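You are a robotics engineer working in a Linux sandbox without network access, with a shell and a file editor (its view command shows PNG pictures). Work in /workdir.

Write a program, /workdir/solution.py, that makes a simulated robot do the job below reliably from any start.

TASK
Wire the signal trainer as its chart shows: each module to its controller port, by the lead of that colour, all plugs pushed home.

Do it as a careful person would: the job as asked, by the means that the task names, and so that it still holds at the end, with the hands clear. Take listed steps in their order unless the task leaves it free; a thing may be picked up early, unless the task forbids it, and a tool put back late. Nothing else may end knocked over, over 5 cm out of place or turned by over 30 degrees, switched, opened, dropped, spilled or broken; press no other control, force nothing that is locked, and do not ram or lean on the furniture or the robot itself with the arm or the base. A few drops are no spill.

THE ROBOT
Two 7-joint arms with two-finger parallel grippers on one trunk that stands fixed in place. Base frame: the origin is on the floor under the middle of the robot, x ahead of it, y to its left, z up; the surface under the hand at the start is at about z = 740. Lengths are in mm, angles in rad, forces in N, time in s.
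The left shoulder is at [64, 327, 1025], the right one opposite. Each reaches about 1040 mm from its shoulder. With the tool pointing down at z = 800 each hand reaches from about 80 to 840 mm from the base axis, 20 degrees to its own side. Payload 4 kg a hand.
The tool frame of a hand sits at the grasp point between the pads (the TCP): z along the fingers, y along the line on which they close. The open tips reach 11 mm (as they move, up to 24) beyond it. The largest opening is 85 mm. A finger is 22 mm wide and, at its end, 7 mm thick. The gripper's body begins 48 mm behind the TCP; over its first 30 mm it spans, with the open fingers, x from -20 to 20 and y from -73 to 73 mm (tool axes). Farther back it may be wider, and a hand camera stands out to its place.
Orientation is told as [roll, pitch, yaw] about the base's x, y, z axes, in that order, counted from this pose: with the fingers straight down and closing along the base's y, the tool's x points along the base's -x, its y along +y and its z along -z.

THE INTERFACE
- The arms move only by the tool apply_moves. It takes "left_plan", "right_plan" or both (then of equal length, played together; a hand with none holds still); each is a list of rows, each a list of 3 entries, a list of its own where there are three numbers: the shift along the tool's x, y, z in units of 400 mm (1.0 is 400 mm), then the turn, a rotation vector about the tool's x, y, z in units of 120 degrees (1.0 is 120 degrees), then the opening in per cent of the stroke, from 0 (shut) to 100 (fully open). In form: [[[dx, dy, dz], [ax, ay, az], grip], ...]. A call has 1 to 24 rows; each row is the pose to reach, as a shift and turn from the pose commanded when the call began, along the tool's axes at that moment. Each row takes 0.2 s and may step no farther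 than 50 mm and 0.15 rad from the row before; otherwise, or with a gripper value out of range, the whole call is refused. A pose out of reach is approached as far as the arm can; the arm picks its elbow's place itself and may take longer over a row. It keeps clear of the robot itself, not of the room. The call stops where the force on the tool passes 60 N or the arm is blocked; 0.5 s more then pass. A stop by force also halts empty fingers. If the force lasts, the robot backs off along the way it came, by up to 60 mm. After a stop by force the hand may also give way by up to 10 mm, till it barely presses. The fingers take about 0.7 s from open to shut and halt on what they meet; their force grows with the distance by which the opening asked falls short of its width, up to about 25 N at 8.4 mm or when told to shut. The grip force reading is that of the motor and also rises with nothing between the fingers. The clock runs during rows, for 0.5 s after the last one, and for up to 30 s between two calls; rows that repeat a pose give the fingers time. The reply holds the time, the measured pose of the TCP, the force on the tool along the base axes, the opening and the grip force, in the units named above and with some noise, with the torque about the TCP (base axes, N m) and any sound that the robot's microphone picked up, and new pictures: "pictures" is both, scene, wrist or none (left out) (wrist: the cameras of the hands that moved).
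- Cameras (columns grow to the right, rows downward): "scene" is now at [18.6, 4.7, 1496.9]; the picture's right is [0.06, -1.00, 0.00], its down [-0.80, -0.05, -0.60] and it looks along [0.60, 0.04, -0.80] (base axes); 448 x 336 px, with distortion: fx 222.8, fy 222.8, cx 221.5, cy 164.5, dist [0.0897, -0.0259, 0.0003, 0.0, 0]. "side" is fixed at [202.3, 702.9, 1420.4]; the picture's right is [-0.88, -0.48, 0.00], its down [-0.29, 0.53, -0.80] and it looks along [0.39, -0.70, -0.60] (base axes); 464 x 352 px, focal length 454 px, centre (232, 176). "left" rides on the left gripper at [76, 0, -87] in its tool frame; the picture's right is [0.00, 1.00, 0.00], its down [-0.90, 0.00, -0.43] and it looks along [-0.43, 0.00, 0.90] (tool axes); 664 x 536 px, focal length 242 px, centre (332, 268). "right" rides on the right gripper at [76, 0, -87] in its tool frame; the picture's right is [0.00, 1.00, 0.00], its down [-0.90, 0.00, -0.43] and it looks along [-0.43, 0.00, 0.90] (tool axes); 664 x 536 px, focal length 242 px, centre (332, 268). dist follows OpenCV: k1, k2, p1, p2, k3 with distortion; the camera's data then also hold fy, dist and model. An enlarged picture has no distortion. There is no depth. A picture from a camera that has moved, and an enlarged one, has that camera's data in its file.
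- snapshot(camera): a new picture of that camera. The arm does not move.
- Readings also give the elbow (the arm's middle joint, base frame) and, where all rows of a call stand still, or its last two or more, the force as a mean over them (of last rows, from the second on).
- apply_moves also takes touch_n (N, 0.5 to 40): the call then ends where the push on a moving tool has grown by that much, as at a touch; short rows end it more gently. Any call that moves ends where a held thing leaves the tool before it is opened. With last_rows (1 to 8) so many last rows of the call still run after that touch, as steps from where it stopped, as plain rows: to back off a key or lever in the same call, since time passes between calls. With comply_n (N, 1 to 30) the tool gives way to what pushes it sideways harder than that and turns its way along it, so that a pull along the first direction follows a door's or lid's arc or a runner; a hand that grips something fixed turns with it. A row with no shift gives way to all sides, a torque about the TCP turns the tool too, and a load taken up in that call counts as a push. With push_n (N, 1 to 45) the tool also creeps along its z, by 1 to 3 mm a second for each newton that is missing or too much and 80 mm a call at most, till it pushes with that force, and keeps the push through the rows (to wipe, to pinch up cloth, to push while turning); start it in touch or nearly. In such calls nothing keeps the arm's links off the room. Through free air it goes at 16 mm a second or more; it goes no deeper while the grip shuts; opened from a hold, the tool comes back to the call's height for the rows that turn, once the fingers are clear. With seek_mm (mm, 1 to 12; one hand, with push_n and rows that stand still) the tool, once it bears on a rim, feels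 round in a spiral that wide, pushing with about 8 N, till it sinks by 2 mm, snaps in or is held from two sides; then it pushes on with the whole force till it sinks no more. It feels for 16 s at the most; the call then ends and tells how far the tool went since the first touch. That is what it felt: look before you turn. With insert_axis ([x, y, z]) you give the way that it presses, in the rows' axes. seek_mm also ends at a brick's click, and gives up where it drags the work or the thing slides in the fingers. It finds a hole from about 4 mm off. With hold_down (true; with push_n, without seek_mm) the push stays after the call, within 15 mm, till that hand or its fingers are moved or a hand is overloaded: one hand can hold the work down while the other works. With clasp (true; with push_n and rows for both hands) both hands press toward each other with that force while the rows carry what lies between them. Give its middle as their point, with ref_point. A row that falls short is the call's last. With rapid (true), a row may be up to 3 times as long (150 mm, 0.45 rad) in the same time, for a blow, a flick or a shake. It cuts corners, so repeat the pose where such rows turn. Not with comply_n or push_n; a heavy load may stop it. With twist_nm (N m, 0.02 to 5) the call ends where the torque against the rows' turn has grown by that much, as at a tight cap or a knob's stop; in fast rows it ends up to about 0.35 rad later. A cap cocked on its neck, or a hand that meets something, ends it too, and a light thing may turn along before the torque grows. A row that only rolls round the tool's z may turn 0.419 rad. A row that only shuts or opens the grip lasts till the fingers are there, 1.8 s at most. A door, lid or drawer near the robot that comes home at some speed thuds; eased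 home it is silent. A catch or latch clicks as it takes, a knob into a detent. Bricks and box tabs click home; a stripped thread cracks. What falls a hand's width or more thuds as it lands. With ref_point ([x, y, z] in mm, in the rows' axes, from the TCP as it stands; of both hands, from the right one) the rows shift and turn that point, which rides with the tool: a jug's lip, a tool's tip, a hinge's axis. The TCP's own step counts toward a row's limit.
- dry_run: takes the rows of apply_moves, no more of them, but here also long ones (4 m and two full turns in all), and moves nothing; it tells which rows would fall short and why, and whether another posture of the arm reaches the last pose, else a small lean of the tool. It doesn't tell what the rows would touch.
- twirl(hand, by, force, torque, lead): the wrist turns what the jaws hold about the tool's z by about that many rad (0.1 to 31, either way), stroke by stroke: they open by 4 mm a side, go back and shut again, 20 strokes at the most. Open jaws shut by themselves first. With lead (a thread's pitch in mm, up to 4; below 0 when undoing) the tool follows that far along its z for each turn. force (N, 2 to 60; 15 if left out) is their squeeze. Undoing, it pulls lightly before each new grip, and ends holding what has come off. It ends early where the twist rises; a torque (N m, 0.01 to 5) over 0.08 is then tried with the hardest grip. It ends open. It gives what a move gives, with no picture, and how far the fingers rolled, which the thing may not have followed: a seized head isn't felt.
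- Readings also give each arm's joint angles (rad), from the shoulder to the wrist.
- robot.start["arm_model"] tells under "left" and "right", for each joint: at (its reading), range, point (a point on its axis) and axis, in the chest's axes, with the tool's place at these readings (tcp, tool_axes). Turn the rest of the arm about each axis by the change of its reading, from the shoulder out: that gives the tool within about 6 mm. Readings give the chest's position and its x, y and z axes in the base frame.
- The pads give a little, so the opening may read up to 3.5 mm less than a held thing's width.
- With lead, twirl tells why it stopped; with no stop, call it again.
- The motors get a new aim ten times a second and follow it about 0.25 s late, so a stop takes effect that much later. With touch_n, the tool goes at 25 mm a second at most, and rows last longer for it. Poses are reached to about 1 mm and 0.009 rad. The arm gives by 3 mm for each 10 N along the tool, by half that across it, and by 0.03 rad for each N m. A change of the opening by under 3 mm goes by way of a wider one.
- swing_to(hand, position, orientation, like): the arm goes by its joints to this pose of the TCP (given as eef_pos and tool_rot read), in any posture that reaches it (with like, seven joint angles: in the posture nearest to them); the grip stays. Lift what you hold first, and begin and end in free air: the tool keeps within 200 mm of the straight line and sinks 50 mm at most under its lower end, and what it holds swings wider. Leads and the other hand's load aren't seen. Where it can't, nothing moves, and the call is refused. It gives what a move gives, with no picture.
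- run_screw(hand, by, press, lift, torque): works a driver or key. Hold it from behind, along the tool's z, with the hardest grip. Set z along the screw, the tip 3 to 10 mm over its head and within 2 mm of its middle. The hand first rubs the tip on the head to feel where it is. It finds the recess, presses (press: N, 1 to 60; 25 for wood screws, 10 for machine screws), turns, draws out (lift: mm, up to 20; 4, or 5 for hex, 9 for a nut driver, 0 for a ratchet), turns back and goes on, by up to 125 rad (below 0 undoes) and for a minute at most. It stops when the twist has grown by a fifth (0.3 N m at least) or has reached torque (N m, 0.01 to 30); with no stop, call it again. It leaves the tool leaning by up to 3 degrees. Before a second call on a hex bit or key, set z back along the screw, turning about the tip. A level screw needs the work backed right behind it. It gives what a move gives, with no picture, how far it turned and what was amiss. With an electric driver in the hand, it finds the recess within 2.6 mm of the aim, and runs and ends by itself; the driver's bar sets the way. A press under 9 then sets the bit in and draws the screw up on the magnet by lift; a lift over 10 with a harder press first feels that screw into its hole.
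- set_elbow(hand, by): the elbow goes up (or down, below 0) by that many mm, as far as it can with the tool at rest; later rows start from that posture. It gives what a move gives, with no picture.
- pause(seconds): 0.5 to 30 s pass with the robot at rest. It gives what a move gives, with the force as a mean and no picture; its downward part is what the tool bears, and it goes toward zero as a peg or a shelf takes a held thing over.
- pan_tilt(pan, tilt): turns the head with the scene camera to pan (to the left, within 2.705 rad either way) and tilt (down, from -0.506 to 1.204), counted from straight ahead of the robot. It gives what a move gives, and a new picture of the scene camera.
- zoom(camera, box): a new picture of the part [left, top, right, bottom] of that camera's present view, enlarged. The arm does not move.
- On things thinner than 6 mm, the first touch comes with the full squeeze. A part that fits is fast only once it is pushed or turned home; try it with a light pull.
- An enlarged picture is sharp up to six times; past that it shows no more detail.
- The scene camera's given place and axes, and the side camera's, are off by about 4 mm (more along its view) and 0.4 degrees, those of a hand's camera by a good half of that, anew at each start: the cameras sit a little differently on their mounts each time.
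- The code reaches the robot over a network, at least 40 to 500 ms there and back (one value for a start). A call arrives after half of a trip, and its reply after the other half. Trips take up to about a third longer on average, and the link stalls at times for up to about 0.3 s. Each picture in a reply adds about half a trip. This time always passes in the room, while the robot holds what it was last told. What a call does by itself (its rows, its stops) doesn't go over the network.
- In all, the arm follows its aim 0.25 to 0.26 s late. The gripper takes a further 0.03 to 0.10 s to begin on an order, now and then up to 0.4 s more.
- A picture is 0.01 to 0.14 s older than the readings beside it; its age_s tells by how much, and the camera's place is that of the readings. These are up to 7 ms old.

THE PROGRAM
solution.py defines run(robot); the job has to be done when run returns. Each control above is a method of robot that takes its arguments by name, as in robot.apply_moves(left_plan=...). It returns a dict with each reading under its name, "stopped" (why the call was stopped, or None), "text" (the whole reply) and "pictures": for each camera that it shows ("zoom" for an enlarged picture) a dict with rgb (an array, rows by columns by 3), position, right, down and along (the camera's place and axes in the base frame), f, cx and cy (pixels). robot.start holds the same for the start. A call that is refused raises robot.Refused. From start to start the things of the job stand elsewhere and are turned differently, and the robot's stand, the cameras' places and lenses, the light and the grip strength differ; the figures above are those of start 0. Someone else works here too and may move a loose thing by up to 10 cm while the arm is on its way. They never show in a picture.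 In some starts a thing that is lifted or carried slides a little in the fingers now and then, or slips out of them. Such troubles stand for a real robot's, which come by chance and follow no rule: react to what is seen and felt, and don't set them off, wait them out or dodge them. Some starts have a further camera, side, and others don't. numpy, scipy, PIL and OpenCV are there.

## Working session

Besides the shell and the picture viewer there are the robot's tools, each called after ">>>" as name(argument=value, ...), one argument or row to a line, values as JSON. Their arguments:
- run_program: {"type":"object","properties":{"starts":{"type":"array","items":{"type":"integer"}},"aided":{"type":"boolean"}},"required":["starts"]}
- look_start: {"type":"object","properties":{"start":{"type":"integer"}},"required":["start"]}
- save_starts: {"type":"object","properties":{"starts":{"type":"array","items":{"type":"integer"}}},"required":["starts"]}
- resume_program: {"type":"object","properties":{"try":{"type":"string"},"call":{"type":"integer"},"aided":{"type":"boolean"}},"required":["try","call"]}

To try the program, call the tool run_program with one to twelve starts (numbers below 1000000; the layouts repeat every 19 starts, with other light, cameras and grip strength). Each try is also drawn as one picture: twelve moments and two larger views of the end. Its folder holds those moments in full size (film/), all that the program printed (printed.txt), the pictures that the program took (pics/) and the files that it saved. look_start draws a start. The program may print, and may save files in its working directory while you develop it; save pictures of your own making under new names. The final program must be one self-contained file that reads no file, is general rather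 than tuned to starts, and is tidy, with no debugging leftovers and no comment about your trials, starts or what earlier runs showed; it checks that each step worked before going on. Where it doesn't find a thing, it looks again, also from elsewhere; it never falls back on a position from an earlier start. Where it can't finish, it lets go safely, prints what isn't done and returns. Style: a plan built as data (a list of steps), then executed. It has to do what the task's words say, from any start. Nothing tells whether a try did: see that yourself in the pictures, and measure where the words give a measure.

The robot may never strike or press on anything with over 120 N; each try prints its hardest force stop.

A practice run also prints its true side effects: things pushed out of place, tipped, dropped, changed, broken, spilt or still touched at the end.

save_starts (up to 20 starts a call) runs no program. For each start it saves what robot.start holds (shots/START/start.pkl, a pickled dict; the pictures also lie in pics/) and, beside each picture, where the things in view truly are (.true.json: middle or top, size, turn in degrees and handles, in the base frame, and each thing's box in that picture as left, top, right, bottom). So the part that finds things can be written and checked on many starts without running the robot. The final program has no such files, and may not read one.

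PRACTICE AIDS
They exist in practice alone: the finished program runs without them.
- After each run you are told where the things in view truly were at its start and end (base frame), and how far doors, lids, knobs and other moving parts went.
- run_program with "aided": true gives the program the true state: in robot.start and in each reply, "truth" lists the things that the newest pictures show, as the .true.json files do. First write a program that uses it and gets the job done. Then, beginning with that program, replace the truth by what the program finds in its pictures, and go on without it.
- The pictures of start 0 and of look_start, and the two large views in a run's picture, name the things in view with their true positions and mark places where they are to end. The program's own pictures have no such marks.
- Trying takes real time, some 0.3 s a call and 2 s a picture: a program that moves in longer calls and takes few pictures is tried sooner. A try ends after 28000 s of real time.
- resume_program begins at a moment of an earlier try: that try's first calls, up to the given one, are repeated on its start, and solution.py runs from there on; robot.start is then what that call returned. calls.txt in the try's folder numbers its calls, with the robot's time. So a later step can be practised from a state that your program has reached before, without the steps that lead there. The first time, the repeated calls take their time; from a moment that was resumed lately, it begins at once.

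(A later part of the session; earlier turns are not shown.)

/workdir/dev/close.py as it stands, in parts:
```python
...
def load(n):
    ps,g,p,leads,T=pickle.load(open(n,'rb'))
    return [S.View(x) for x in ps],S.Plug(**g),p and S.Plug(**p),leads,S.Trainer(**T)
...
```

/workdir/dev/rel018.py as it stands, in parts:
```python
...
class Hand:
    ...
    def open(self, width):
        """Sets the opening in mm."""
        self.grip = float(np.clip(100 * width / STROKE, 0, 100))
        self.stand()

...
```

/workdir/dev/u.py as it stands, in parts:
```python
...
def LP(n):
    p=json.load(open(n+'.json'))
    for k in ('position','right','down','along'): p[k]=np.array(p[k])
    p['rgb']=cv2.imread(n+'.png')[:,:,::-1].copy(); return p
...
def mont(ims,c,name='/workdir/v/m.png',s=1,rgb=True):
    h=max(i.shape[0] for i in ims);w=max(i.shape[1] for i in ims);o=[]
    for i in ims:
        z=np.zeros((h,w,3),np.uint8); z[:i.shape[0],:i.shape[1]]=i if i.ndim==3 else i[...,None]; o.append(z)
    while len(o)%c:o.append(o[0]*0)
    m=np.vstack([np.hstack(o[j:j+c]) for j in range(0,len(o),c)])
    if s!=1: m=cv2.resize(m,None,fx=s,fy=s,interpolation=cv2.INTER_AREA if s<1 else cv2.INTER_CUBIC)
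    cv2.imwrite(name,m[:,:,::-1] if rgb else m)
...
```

View /workdir/v/m.png

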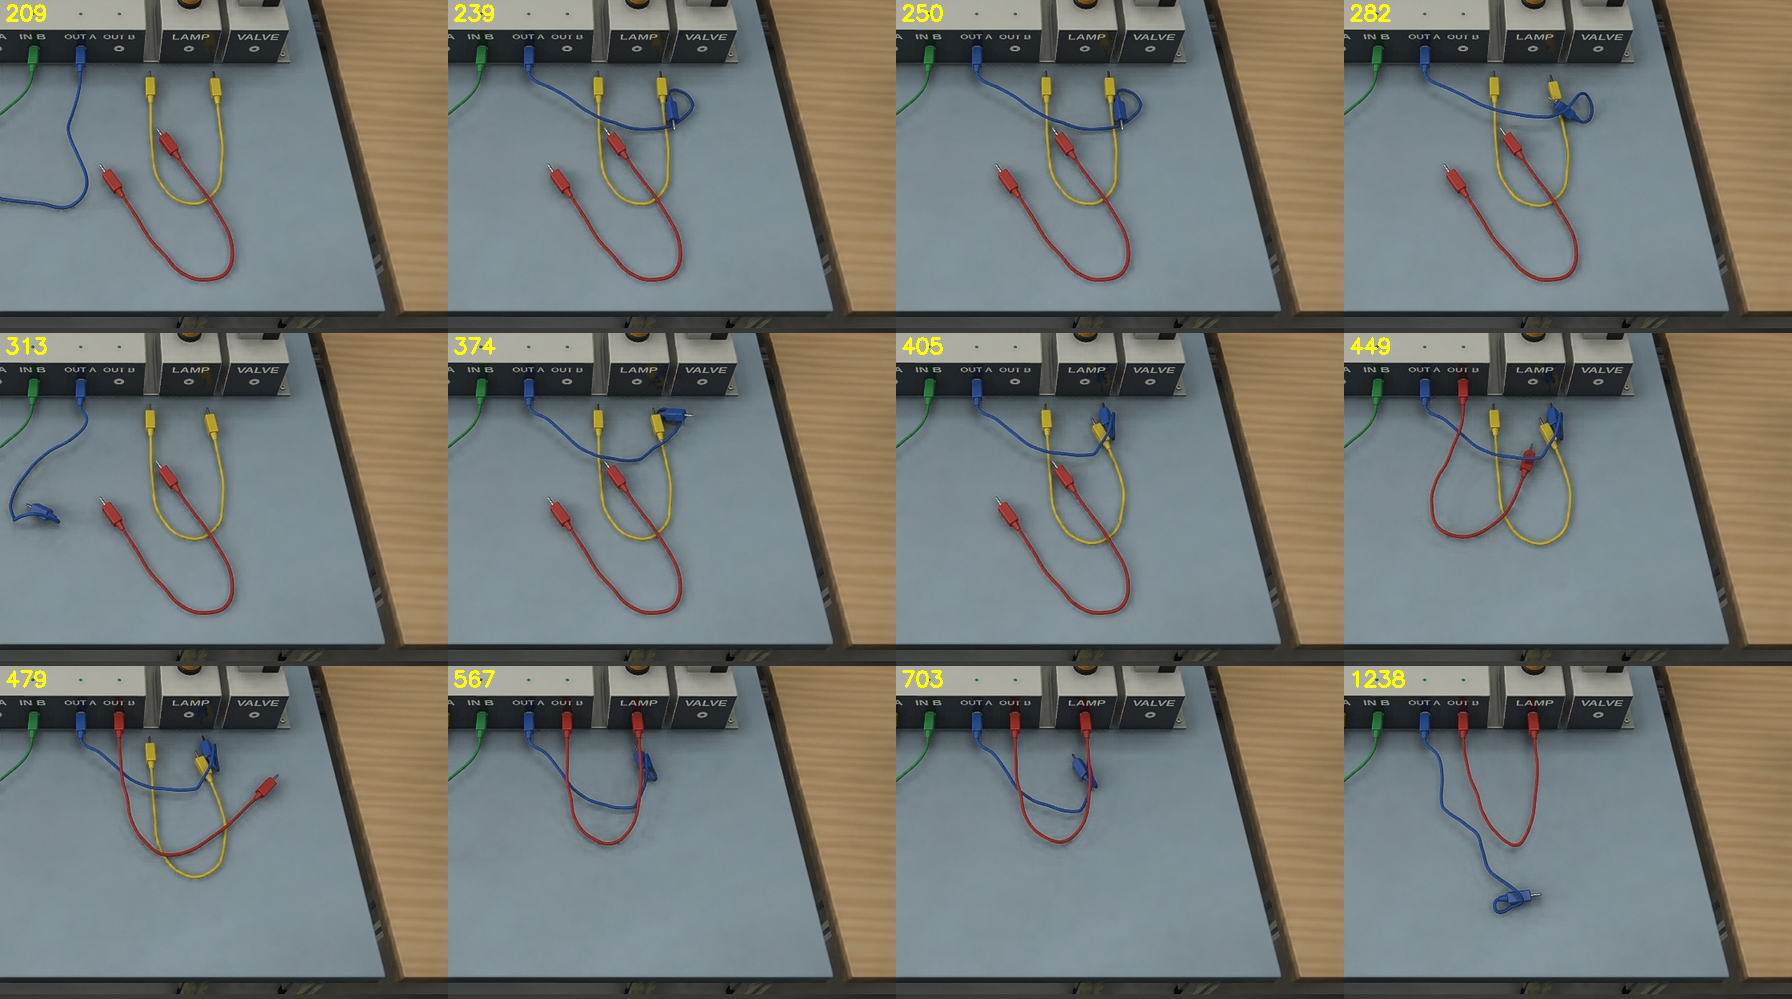

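View /workdir/v/m2.png

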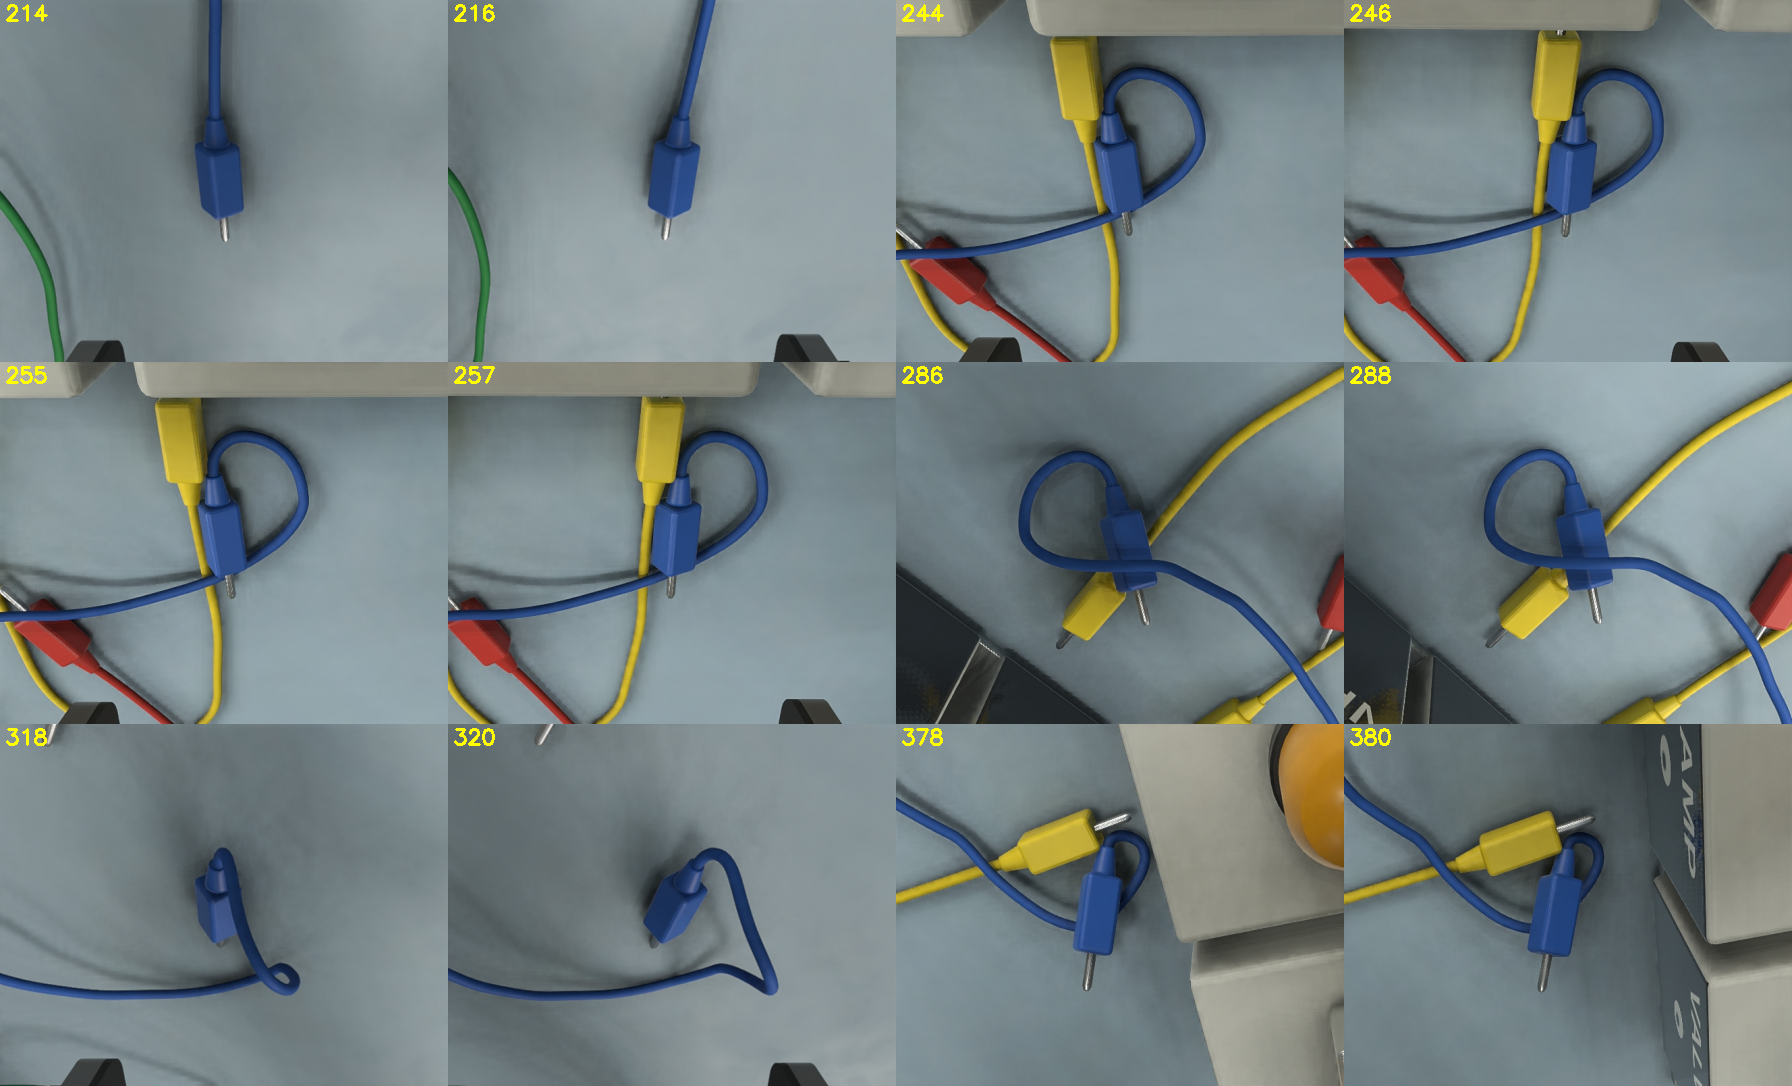

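```bash
cd /workdir && grep -n "class Survey" -A 135 src/c_plug.py
```

```text
204:class Survey:
205-    """What views from above show of the table before the trainer."""
206-
207-    def __init__(self, views, trainer, seated):
208-        self.points = grid(trainer.at(170, 0, BODY_RADIUS), [1, 0, 0], [0, 1, 0], 230, 540, 1.0)
209-        self.before, left = np.moveaxis(trainer.local(self.points), -1, 0)[:2]
210-        self.seated_colours = set(seated.values())
211-        self.covers, self.loose, self.gaps = {}, {}, {}
212-        for colour in COLOURS:
213-            sockets = [trainer.offset(label) for label in seated if seated[label] == colour]
214-            free = self.before > 0
215-            for socket in sockets:
216-                free &= (self.before > 25) | (np.abs(left - socket) > 28)
217-            self.loose[colour] = spot_plugs(views, colour, self.points, free)[:2 - len(sockets)]
218-            cover = np.max([view.sample(view.mask(colour), self.points) for view in views], axis=0)
219-            self.covers[colour] = (cover > 0.4) & (self.before > 0) & (self.before < TABLE_DEPTH)
220-            taken = self.covers[colour].astype(np.uint8)
221-            if len(sockets) == 2:       # all inside the loop of a connected lead counts as taken
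222-                between = (left > min(sockets) - 30) & (left < max(sockets) + 30) & (self.before < 200)
223-                loop = cv2.findNonZero(taken * between)
224-                if loop is not None:
225-                    cv2.fillConvexPoly(taken, cv2.convexHull(loop), 1)
226-            self.gaps[colour] = ndimage.distance_transform_edt(taken == 0)
227-
228-    def room(self, plug):
229-        """How far a plug lying like that is from the other leads."""
230-        cells = np.array([plug.at(along) - self.points[0, 0] for along in (-20, -5, 10, 22)])[:, 1::-1]
231-        return min(ndimage.map_coordinates(gap, cells.T, order=0).min()
232-                   for colour, gap in self.gaps.items() if colour != plug.colour)
233-
234-    def touching(self, colour):
235-        """The other leads that touch this one."""
236-        return {other for other in COLOURS if other != colour and (self.gaps[other][self.covers[colour]] < 8).any()}
237-
238-    def lying_on(self, colour):
239-        """The leads that touch this one, if they cut it into pieces."""
240-        labels = ndimage.label(ndimage.binary_dilation(self.covers[colour]), np.ones((3, 3)))[0]
241-        return self.touching(colour) if (np.bincount(labels.ravel())[1:] > 150).sum() > 1 else set()
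242-
243-    def far_end(self, colour, start):
244-        """Stands in for a plug that is not to be seen: the bit of its cable that is farthest from the start."""
245-        points = self.points[self.covers[colour] & (self.before > 50) & (self.before < TABLE_DEPTH - 30)]
246-        if len(points) < 60:
247-            return []
248-        end = points[np.linalg.norm(points - start, axis=1).argmax()]
249-        return [Plug(colour, end, euler(0, 0, bearing(end - start)))]
```

```bash
cd /workdir && cat src/d_hand.py | sed -n 1,260p
```

```text
# ---------------------------------------------------------------- the hands

TOOL_DOWN = np.diag([-1.0, 1.0, -1.0])
STROKE = 85.0
FINGER_REACH, FINGER_HALF, FINGER_THICK = 24.0, 11.0, 7.5   # of nearly shut fingers, from the TCP
# Joints: the posture aimed at (elbow up and out) and the room kept to.  Both arms count them alike.
POSTURE = np.array([0.0, 0.5, -0.7, 1.4, 0.3, 1.2, 2.3])
POSTURE_WEIGHT = np.array([0.1, 0.1, 1.0, 0.1, 0.1, 0.1, 0.1])
JOINT_LOW = np.array([-2.6, 0.05, -1.9, 0.35, -1.6, 0.3, -2.9])
JOINT_HIGH = np.array([2.6, 1.7, 0.2, 2.4, 1.9, 1.95, 2.92])


@dataclass
class Pose:
    position: np.ndarray
    axes: np.ndarray

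    def shifted(self, by):
        return Pose(self.position + by, self.axes)

    def place(self, points):
        return self.position + np.asarray(points) @ self.axes.T

    def local(self, points):
        return (np.asarray(points) - self.position) @ self.axes


def tool_axes(yaw, tilt):
    """Fingers down, leaning by tilt toward the yaw's heading; the camera is on the other side."""
    return euler(0, -tilt, yaw) @ TOOL_DOWN


def hand_sections(opening):
    """Cuts through the wrist, palm, links and fingers: z, and the extent to the front, the back and either side."""
    side = opening / 2
    return np.array([(-300, 46, 46, 46), (-160, 46, 80, 46), (-80, 38, 38, 60), (-55, 20, 20, 70),
                     (-25, 14, 14, side + 32), (0, 11, 11, side + 14), (FINGER_REACH, 11, 11, side + 8)])


def hand_points(opening):
    """Corners of the hand and its camera in the tool frame."""
    points = [[x, y, z] for z, front, back, half in hand_sections(opening)
              for x in (-front, back) for y in (-half, 0, half)]
    return np.array(points + list(itertools.product((55, 100), (-22, 22), (-65, -110))), float)


def hand_meets(pose, opening, points, margin):
    """Whether the hand, coming down along its fingers, would meet one of the points."""
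    x, y, z = pose.local(points).T
    levels, *extents = hand_sections(opening).T
    front, back, half = (np.interp(z, levels, extent) + margin for extent in extents)
    return bool(((-front < x) & (x < back) & (np.abs(y) < half) & (z < FINGER_REACH + margin)).any())


def fingers_free(pose, opening, leads, colour):
    """Whether the fingers get down to the pose and shut on nothing but the lead of that colour."""
    for other, points in leads.items():
        x, y, z = pose.local(points).T
        met = (np.abs(x) < FINGER_HALF + 2.5) & (np.abs(y) < opening / 2 + FINGER_THICK + 2.5)
        if np.count_nonzero(met & (-35 < z) & (z < FINGER_REACH + 1.5) & ((other != colour) | (np.abs(y) > 7))) > 2:
            return False
    return True


class Hand:
    """One arm with its gripper and camera.  cell keeps the newest readings."""

    def __init__(self, cell, name):
        self.cell, self.robot, self.name, self.side = cell, cell.robot, name, SIDES[name]
        self.grip = 100.0
        self.faults = 0         # failed grips in a row
        self.mount = np.zeros(6)
        start = self.robot.start
        model = start["arm_model"][name]
        chest = Pose(np.array(start["chest position"]), np.array(start["chest axes"]).T)
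        self.joints_at = np.array(model["at"])
        self.joint_points = chest.place(model["point"])
        self.joint_axes = np.array([unit(chest.axes @ axis) for axis in model["axis"]])
        self.tool_at = Pose(chest.place(model["tcp"]), self.pose.axes)
        self.parked = False

    def reading(self, what):
        return self.cell.readings[f"{self.name}_{what}"]

    @property
    def pose(self):
        return Pose(np.array(self.reading("eef_pos"), float), euler(*self.reading("tool_rot")) @ TOOL_DOWN)

    @property
    def force(self):
        return np.array(self.cell.readings.get(f"{self.name}_mean force", self.reading("ft_force")), float)

    def forward(self, joints):
        """The tool's pose at these joint angles, and its Jacobian."""
        moved, points, axes = Pose(np.zeros(3), np.eye(3)), [], []
        turns = turn(self.joint_axes * (joints - self.joints_at)[:, None])
        for point, axis, step in zip(self.joint_points, self.joint_axes, turns):
            points.append(moved.place(point))
            axes.append(moved.axes @ axis)
            moved = Pose(points[-1] - moved.axes @ step @ point, moved.axes @ step)
        tool = Pose(moved.place(self.tool_at.position), moved.axes @ self.tool_at.axes)
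        return tool, np.hstack([np.cross(axes, tool.position - np.array(points)), axes]).T

    def posture(self, goal):
        """Joint angles for the pose, well inside their ranges, or None."""
        scale = np.array([1, 1, 1, 300, 300, 300])
        way = goal.position - self.joint_points[1]
        reach = -self.side * bearing(way)
        joints = POSTURE.copy()
        joints[0] = reach - 0.5
        joints[6] = 2.6 - reach - self.side * wrap(bearing(goal.axes[:, 1]) - np.pi / 2)
        for _ in range(60):
            joints = np.clip(joints, JOINT_LOW, JOINT_HIGH)
            tool, jacobian = self.forward(joints)
            miss = scale * np.concatenate([goal.position - tool.position,
                                           Rotation.from_matrix(goal.axes @ tool.axes.T).as_rotvec()])
            matrix = np.vstack([scale[:, None] * jacobian, np.diag(POSTURE_WEIGHT), 4 * np.eye(7)])
            wanted = np.concatenate([miss, POSTURE_WEIGHT * (POSTURE - joints), np.zeros(7)])
            bounds = np.maximum(JOINT_LOW - joints, -0.3), np.minimum(JOINT_HIGH - joints, 0.3)
            step = lsq_linear(matrix, wanted, bounds, method="bvls").x
            if np.linalg.norm(miss) < 0.5 or np.abs(step).max() < 2e-3:
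                break
            joints = joints + step
        return joints if np.linalg.norm(miss) < 2 else None

    def reaches(self, *goals):
        return all(self.posture(goal) is not None for goal in goals)

    def nearest(self, goal):
        """The pose itself or, if that is out of reach, one nearer to where the arm is at ease."""
        way = np.array([440.0, self.side * 40.0, goal.position[2]]) - goal.position
        for shift in np.arange(0, np.linalg.norm(way), 30.0):
            for lean in (0.0, 0.2, -0.2):
                pose = Pose(goal.position + shift * unit(way), turn(-lean * goal.axes[:, 1]) @ goal.axes)
                if self.reaches(pose):
                    return pose
        return goal.shifted(way)

    def swing(self, goal, splits=2):
        """Goes through free air by the joints, in parts where the hand would come near the trainer."""
        joints = self.posture(goal)
        if joints is None:
            raise Trouble(f"the {self.name} hand can't reach {goal.position.round()}")
        trainer, here = self.cell.trainer, self.pose
        if trainer and splits:
            gaps = [trainer.clearance(self.forward(between)[0].place(hand_points(STROKE)))
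                    for between in np.linspace(self.reading("joint angles"), joints, 11)]
            if min(gaps) < min(35, 0.7 * gaps[0], 0.7 * gaps[-1]):
                half = turn(Rotation.from_matrix(goal.axes @ here.axes.T).as_rotvec() / 2) @ here.axes
                DEBUG("split swing", np.round(gaps))
                self.swing(self.nearest(Pose((here.position + goal.position) / 2 + 30 * UP, half)), splits - 1)
                return self.swing(goal, splits - 1)
        self.parked = False
        orientation = Rotation.from_matrix(goal.axes @ TOOL_DOWN).as_euler("xyz")
        try:
            reply = self.cell.call("swing_to", hand=self.name, position=goal.position.tolist(),
                                   orientation=orientation.tolist(), like=joints.tolist())
        except Trouble:
            DEBUG("swing refused")
            return self.reach(goal, within=30)
        if reply["stopped"]:
            raise Trouble(reply["stopped"])

    def play(self, rows, **options):
        """Plays the rows.  Gives the reason for a stop, or None."""
        return self.cell.call("apply_moves", **{f"{self.name}_plan": rows}, **options)["stopped"]

    def rows(self, goal, step, turn_step):
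        """Rows for a straight line to the goal."""
        here = self.pose
        shift, spin = here.local(goal.position), Rotation.from_matrix(here.axes.T @ goal.axes).as_rotvec()
        count = max(1, int(np.ceil(max(np.linalg.norm(shift) / step, np.linalg.norm(spin) / turn_step))))
        return [[(part * shift / 400).tolist(), (part * spin / np.radians(120)).tolist(), self.grip]
                for part in np.arange(1, count + 1) / count]

    def go(self, goal, step=40.0, rest=0, **options):
        """Goes straight to the goal in rows of that length.  Gives the reason for a stop, or None."""
        self.parked = False
        for _ in range(12):
            rows = self.rows(goal, step, min(0.14, 0.02 + step / 200))
            rows += rows[-1:] * rest
            stopped = self.play(rows[:24], **options)
            if stopped or len(rows) <= 24:
                return stopped
        return "the hand does not get there"

    def reach(self, goal, step=40.0, within=6.0, **options):
        """As go, where a stop or a shortfall is a trouble."""
        stopped = self.go(goal, step, **options)
        if stopped or np.linalg.norm(self.pose.position - goal.position) > within:
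            raise Trouble(stopped or f"the {self.name} hand fell short")

    def settle(self, goal, within=0.5):
        """Takes up what a longer move has left."""
        for _ in range(4):
            if np.linalg.norm(self.pose.position - goal.position) < within:
                break
            self.reach(goal, 4.0, rest=1)

    def stand(self, rows=2, **options):
        self.play([[[0, 0, 0], [0, 0, 0], self.grip]] * rows, **options)

    def open(self, width):
        """Sets the opening in mm."""
        self.grip = float(np.clip(100 * width / STROKE, 0, 100))
        self.stand()

    def shut(self, width):
        """Grips a thing of that width, gently at first.  Tells whether the fingers hold such a thing."""
        steps = [step for step in (width + 3.5, width - 1, width - 5) if 3 < step < self.reading("width") - 3]
        self.grip = 0.0
        stopped = self.play([[[0, 0, 0], [0, 0, 0], 100 * step / STROKE] for step in (*steps, 0.0, 0.0)])
        holds = not stopped and width / 2 - 0.5 < self.reading("width") < width + 5
        self.faults = 0 if holds else self.faults + 1 + bool(stopped)
        return holds

    def park(self):
        if not self.parked:
            self.swing(Pose(np.array([350.0, self.side * 520.0, 1050.0]), tool_axes(self.side * 0.8, 0)))
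            self.parked = True

    def look(self, point=None, half_width=None):
        """A picture, or an enlarged one of so many mm either side of the point."""
        if point is None:
            return View(self.robot.snapshot(camera=self.name)["pictures"][self.name], self.mount)
        tool, eye = self.pose, self.eye
        eye.position, eye.axes = tool.place(self.eye_in_tool.position), self.eye_in_tool.axes @ tool.axes.T
        return View(enlarge(self.robot, self.name, eye, point, half_width), self.mount)

    def learn_camera(self, sightings):
        """Notes the camera's place in the tool frame from pairs of a tool pose and a view."""
        self.eye = sightings[0][1]
        self.eye_in_tool = Pose(np.mean([tool.local(view.position) for tool, view in sightings], axis=0),
                                np.mean([view.axes @ tool.axes for tool, view in sightings], axis=0))
        DEBUG("eye", self.name, self.eye_in_tool.position, np.std([tool.local(view.position) for tool, view in sightings], axis=0), self.eye_in_tool.axes[2])


def enlarge(robot, camera, view, point, half_width):
    """An enlarged picture of so many mm either side of a point in that camera's view."""
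    size = np.array(view.rgb.shape[1::-1])
    half = np.minimum(size * half_width * view.f / view.depth(point) / size[0], size / 2)
    middle = np.clip(view.project(point), half, size - half)
    box = np.concatenate([middle - half, middle + half]).round().astype(int).tolist()
    return robot.zoom(camera=camera, box=box)["pictures"]["zoom"]
```

```bash
cd /workdir && ls runs | tr '\n' ' '; grep -h "# \(survey\|target\|landing\|plan\|rest\|set aside\)" runs/014_start22/log.txt | cut -c1-220 | head -40
```

```text
002_start0 003_start0 004_start0 005_start0 006_start17 007_start1 007_start11 007_start12 007_start13 007_start15 007_start16 007_start2 007_start3 007_start5 007_start8 008_start0 009_start0 009_start1 009_start14 009_start5 010_start10 010_start11 010_start12 010_start13 010_start15 010_start2 010_start3 010_start4 010_start6 010_start7 010_start8 010_start9 011_start0 011_start1 011_start13 011_start14 011_start15 011_start16 011_start17 011_start18 011_start2 011_start4 011_start5 011_start6 012_start1 013_start1 014_start20 014_start21 014_start22 014_start26 014_start27 014_start28 014_start29 014_start30 014_start31 014_start32 014_start33 014_start34 015_start1 015_start12 015_start14 015_start2 015_start30 015_start9 016_start1001 016_start20002 016_start300003 016_start35 016_start36 016_start37 016_start38 016_start42 016_start43 016_start44 016_start444444 016_start765432 017_start0 017_start10 017_start13 017_start15 017_start17 017_start3 017_start5 017_start7 018_start57 018_start58 018_start59 018_start60 018_start61 018_start62 018_start63 018_start64 018_start65 018_start66 018_start67 018_start68   # survey {'red': [(171, -73, 36), (121, -147, 30)], 'yellow': [(36, -216, 0), (35, -126, 0)], 'green': [(86, 119, -18), (120, 36, -18)], 'blue':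 [(68, 230, 24), (103, 313, 24)]} seated 0
  # plan [('green', 74, set()), ('blue', 423, set()), ('red', 22, {'yellow'}), ('yellow', 303, {'red'})]
  # survey {'red': [(171, -73, 36), (121, -147, 30)], 'yellow': [(36, -216, 0), (35, -126, 0)], 'green': [(86, 119, -18), (120, 36, -18)], 'blue': [(68, 230, 24), (104, 312, 24)]} seated 0
  # target Target(colour='green', socket='IN B', mate='BUTTON') [122.64  36.19   6.77]
  # survey {'red': [(171, -73, 36), (121, -147, 30)], 'yellow': [(36, -216, 0), (35, -127, 0)], 'green': [(78, 126, 18)], 'blue': [(68, 230, 24), (104, 312, 24)]} seated 1
  # target Target(colour='green', socket='BUTTON', mate='IN B') [ 81.3  124.34   7.76]
  # survey {'red': [(171, -73, 36), (121, -147, 30)], 'yellow': [(36, -216, 0), (35, -126, 0)], 'blue': [(104, 312, 24), (66, 230, 30)]} seated 2
  # target Target(colour='blue', socket='OUT A', mate='VALVE') [105.21 312.27   6.32]
  # landing [ 190.   -252.05  386.35]
  # survey {'red': [(108, -139, 30), (159, -70, 30)], 'yellow': [(36, -216, 0), (35, -126, 0)], 'blue': [(174, -251, -84)]} seated 3
  # target Target(colour='blue', socket='VALVE', mate='OUT A') [ 177.25 -252.6     7.57]
  # survey {'red': [(158, -69, 30), (107, -139, 30)], 'yellow': [(36, -216, 0), (35, -126, 0)]} seated 4
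  # target Target(colour='red', socket='LAMP', mate='OUT B') [162.59 -69.94   8.12]
  # landing [165.   -19.96 386.35]
  # survey {'red': [(162, -51, 72)], 'yellow': [(36, -216, 0), (35, -126, 0)]} seated 5
  # target Target(colour='red', socket='OUT B', mate='LAMP') [163.2  -52.62   9.2 ]
  # survey {'yellow': [(36, -216, 0), (35, -126, 0)]} seated 6
  # target Target(colour='yellow', socket='IN A', mate='SENSOR') [  38.44 -127.67    7.19]
  # landing [165.   243.97 386.35]
  # survey {'yellow': [(168, 217, 90)]} seated 7
  # target Target(colour='yellow', socket='SENSOR', mate='IN A') [166.64 216.04   8.23]
  # survey {} seated 8
```

```bash
cd /workdir && cat > dev/wind.py <<'E'
import re,glob,numpy as np,sys
OFF={'VALVE':-270,'LAMP':-180,'OUT B':-84,'OUT A':-32,'IN B':32,'IN A':84,'SENSOR':180,'BUTTON':270}
wrap=lambda a:(a+180)%360-180
n=0;rows=[]
for f in sorted(glob.glob('runs/*/log.txt')):
    if not re.search(sys.argv[1],f): continue
    L=open(f).read().splitlines(); sv=None
    for i,l in enumerate(L):
        m=re.search(r'# survey (\{.*\}) seated',l)
        if m: sv=eval(m.group(1))
        m=re.search(r"# target Target\(colour='(\w+)', socket='([A-Z ]+)', mate='([A-Z ]+)'\)",l)
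        if m and sv and len(sv.get(m.group(1),[]))==1:
            b,le,yaw=sv[m.group(1)][0]; s,ma=OFF[m.group(2)],OFF[m.group(3)]
            boot=np.array([-b-25*np.cos(np.radians(yaw)),le-25*np.sin(np.radians(yaw))])
            c=boot-np.array([-45,ma]); ch=np.degrees(np.arctan2(c[1],c[0]))
            w=wrap(ch-180)+wrap(yaw-ch); left=180*np.sign(ma-s)-w
            n+=1
            if abs(left)>180:
                nxt=[x.strip()[:90] for x in L[i+1:i+400] if re.search('TROUBLE|=====',x)][:1]
                print(f.split('/')[1],m.groups(),(b,le,yaw),round(left),nxt)
print(n)
E
./py dev/wind.py '0(07|09|10|11|14|15|16|17)_'; cat runs/018_start68/printed.txt; grep -h "# plan" runs/014*/log.txt runs/016*/log.txt | cut -c1-200
```

```text
011_start0 ('blue', 'VALVE', 'OUT A') (177, 145, 72) 288 ['# ===== connect the yellow lead at SENSOR and IN A 500.4']
015_start30 ('blue', 'VALVE', 'OUT A') (184, 108, 84) 276 ['# TROUBLE stopped in row 3 (left hand): the force on the tool changed by as much as was as']
016_start765432 ('blue', 'VALVE', 'OUT A') (155, 144, 66) 294 ['# ===== connect the yellow lead at SENSOR and IN A 507.1']
017_start3 ('blue', 'VALVE', 'OUT A') (169, 124, 66) 294 ['# ===== connect the red lead at LAMP and OUT B 614.5']
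260
trouble, connect the blue lead at VALVE and OUT A: the lead is caught
all leads are connected and all plugs are home
  # plan [('red', 55, set()), ('green', 74, set()), ('yellow', 344, set()), ('blue', 396, set())]
  # plan [('yellow', 270, set()), ('red', 43, {'yellow'}), ('blue', 286, set()), ('green', 66, {'blue'})]
  # plan [('green', 74, set()), ('blue', 423, set()), ('red', 22, {'yellow'}), ('yellow', 303, {'red'})]
  # plan [('red', 79, set()), ('green', 110, {'red'}), ('yellow', 339, set()), ('blue', 384, set())]
  # plan [('green', 185, set()), ('red', 57, {'green'}), ('yellow', 339, set()), ('blue', 388, set())]
  # plan [('green', 56, set()), ('red', 71, set()), ('yellow', 327, set()), ('blue', 386, set())]
  # plan [('red', 18, set()), ('green', 92, set()), ('yellow', 384, set()), ('blue', 437, set())]
  # plan [('red', 2, set()), ('green', 111, set()), ('yellow', 369, {'red'}), ('blue', 397, set())]
  # plan [('green', 88, set()), ('yellow', 370, set()), ('red', 12, {'yellow'}), ('blue', 432, set())]
  # plan [('red', 54, set()), ('green', 185, {'red'}), ('yellow', 355, set()), ('blue', 389, set())]
  # plan [('red', 22, set()), ('green', 98, set()), ('yellow', 391, set()), ('blue', 451, set())]
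  # plan [('green', 68, set()), ('blue', 441, set()), ('red', 40, {'yellow'}), ('yellow', 259, {'red'})]
  # plan [('yellow', 354, set()), ('blue', 389, set()), ('red', 54, {'yellow', 'green'}), ('green', 184, {'red'})]
  # plan [('red', 24, set()), ('green', 98, set()), ('yellow', 389, set()), ('blue', 449, set())]
  # plan [('red', 11, set()), ('green', 88, set()), ('yellow', 371, set()), ('blue', 434, set())]
  # plan [('red', 174, set()), ('green', 57, {'red'}), ('yellow', 376, set()), ('blue', 391, set())]
  # plan [('red', 55, set()), ('green', 177, {'red'}), ('blue', 279, set()), ('yellow', 389, set())]
  # plan [('red', 47, set()), ('green', 105, set()), ('blue', 376, set()), ('yellow', 378, set())]
  # plan [('green', 183, set()), ('red', 59, {'green'}), ('blue', 288, set()), ('yellow', 380, set())]
  # plan [('green', 182, set()), ('red', 57, {'green'}), ('blue', 286, set()), ('yellow', 391, set())]
  # plan [('red', 66, set()), ('green', 84, set()), ('blue', 401, set()), ('yellow', 435, set())]
  # plan [('red', 44, set()), ('green', 99, set()), ('yellow', 396, set()), ('blue', 420, set())]
  # plan [('green', 67, set()), ('blue', 445, set()), ('red', 40, {'yellow'}), ('yellow', 260, {'red'})]
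  # plan [('red', 55, set()), ('blue', 278, set()), ('yellow', 388, set()), ('green', 177, {'yellow', 'red'})]
```

```bash
cd /workdir && cp -r src dev/src018 && cat dev/ed.py && grep -n "^[A-Z_, ]* = " src/a_head.py src/b_view.py src/c_plug.py | cut -c1-170 && cat dev/x_slip.py | head -30 && cat build.sh && cat dev/t10.py | head -40
```

```text
def sub(path, old, new):
    s=open(path).read()
    assert s.count(old)==1,(path,old,s.count(old))
    open(path,'w').write(s.replace(old,new))
a,b,c,d,e,f=['/workdir/src/'+n for n in ('a_head.py','b_view.py','c_plug.py','d_hand.py','e_cell.py','f_plan.py')]
src/a_head.py:18:UP = np.array([0.0, 0.0, 1.0])
src/a_head.py:19:SIDES = {"left": 1, "right": -1}
src/a_head.py:20:MODULES = ("BUTTON", "SENSOR", "LAMP", "VALVE")
src/a_head.py:21:PORTS = ("IN A", "IN B", "OUT A", "OUT B")
src/a_head.py:23:COLOURS = {"red": (-14, 11, 0.42), "yellow": (44, 72, 0.45), "green": (105, 162, 0.34), "blue": (212, 236, 0.46)}
src/a_head.py:25:TABLE_Z = 740.0         # roughly; the sockets' measured height refines it
src/a_head.py:26:TABLE_DEPTH = 330.0     # before the trainer
src/a_head.py:27:SOCKET_HEIGHT = 45.0    # over the table
src/a_head.py:28:RING_RADIUS, HOLE_RADIUS = 7.5, 2.8
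src/a_head.py:30:BODY_HALF, BODY_RADIUS, BODY_ROUNDING = 14.0, 6.35, 1.9
src/a_head.py:31:PIN_TIP, PIN_LENGTH, BOOT_END = 28.0, 14.0, -24.5
src/a_head.py:32:BOOT_RADII, CABLE_RADIUS = (4.65, 2.55), 1.8
src/a_head.py:33:LEAD_SPAN = 290.0       # how far one plug may be taken from the other without dragging it
src/a_head.py:34:HELD_PITCH = 0.035      # by so much the outline of a plug between the pads seems to point up
src/a_head.py:35:SNAG = 5.0              # N: a pull that ends a move, well below what draws a plug out
src/a_head.py:37:ROUNDS, GOES = 4, {"connect": 7, "check": 2}    # how often the plan, and a step in one round, is gone at
src/c_plug.py:38:STENCILS = {yaw: plug_stencil(yaw) for yaw in np.radians(np.arange(-180, 180, 6))}
_carry = Cell.carry
def _c(self, hand, goal):
    if not hasattr(self, "n_carry"):
        self.rng = np.random.default_rng(int(abs(self.robot.start["left_eef_pos"][0]) * 10))
        self.n_carry, self.slips = 0, {int(self.rng.integers(1, 12)), int(self.rng.integers(14, 28))}
    self.n_carry += 1
    if self.n_carry in self.slips:
        here = hand.pose
        hand.go(Pose(here.position + self.rng.uniform(0.2, 1) * (hand.nearest(goal).position - here.position), here.axes), 15, touch_n=SNAG)
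        print("let slip at", self.trainer.local(hand.pose.position).round())
        DEBUG("SLIP", self.trainer.local(hand.pose.position).round())
        hand.open(24)
        hand.open(0)
    _carry(self, hand, goal)
Cell.carry = _c
#!/bin/bash
# build.sh [extra]: development build with DEBUG output
cd /workdir
{ cat src/a_head.py; cat dev/debug.py; cat src/[b-z]_*.py; if [ -n "$1" ]; then cat "$1"; fi; } > ${OUT:-solution.py}
from close import *
import time
class Rb: pass
r=Rb(); r.start=pickle.load(open('/workdir/shots/0/start.pkl','rb')); cell=S.Cell(r)
vs,g,p,leads,T=load('runs/009_start0/close02.pkl'); cell.trainer=T
ns=[n for n in sorted(glob.glob('runs/009_start0/pics/*_zoom.json')) if json.load(open(n))['position'][2]>1400]
views=[S.View(LP(n[:-5])) for n in ns[6:8]]
sv=S.Survey(views,T,{})
chart=[('BUTTON','green','IN B'),('SENSOR','yellow','IN A'),('VALVE','blue','OUT A'),('LAMP','red','OUT B')]
print([str(s) for s in S.build_plan(chart,T,sv)])
for m,c,q in chart:
    t0=time.time()
    for gs in sv.loose[c]:
        for t in (S.Target(c,m,q),S.Target(c,q,m)):
            gr=cell.plugging_grasp(gs,t.socket,{})
            print(c,T.local(gs.middle).round(),t.socket,round(cell.effort(gs,t,sv)),cell.must_draw_clear(gs,t,sv),gr and (gr.hand.name,T.local(cell.landing(gr.hand,t,sv)[1].position).round()))
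    print(time.time()-t0)
cell.seated={'IN B':'green'}
t0=time.time()
for gr in S.itertools.islice(cell.moving_grasps(g,p,leads,cell.hands),3):
    print(gr.hand.name,gr.width,cell.resting_pose(gr.hand,p,gr.pose,S.Target('green','BUTTON','IN B'),sv))
print(time.time()-t0, sv.far_end('green',T.socket('IN B')))
```

```bash
cd /workdir && ./py - <<'E'
from u import *
d='runs/018_start68'
ns=[n[:-5] for n in sorted(glob.glob(d+'/pics/*_zoom.json'),key=lambda n:int(os.path.basename(n).split('_')[0])) if json.load(open(n))['position'][2]>1400][6:]
ims=[]
for a,b in zip(ns[::2],ns[1::2]):
    im=np.hstack([LP(b)['rgb'][:300,60:],LP(a)['rgb'][:300,90:380]]); cv2.putText(im,os.path.basename(a),(5,20),0,0.7,(255,255,0),2); ims.append(im)
print(len(ims))
mont(ims[1:13],3,s=0.8)
E
```

```text
12
```

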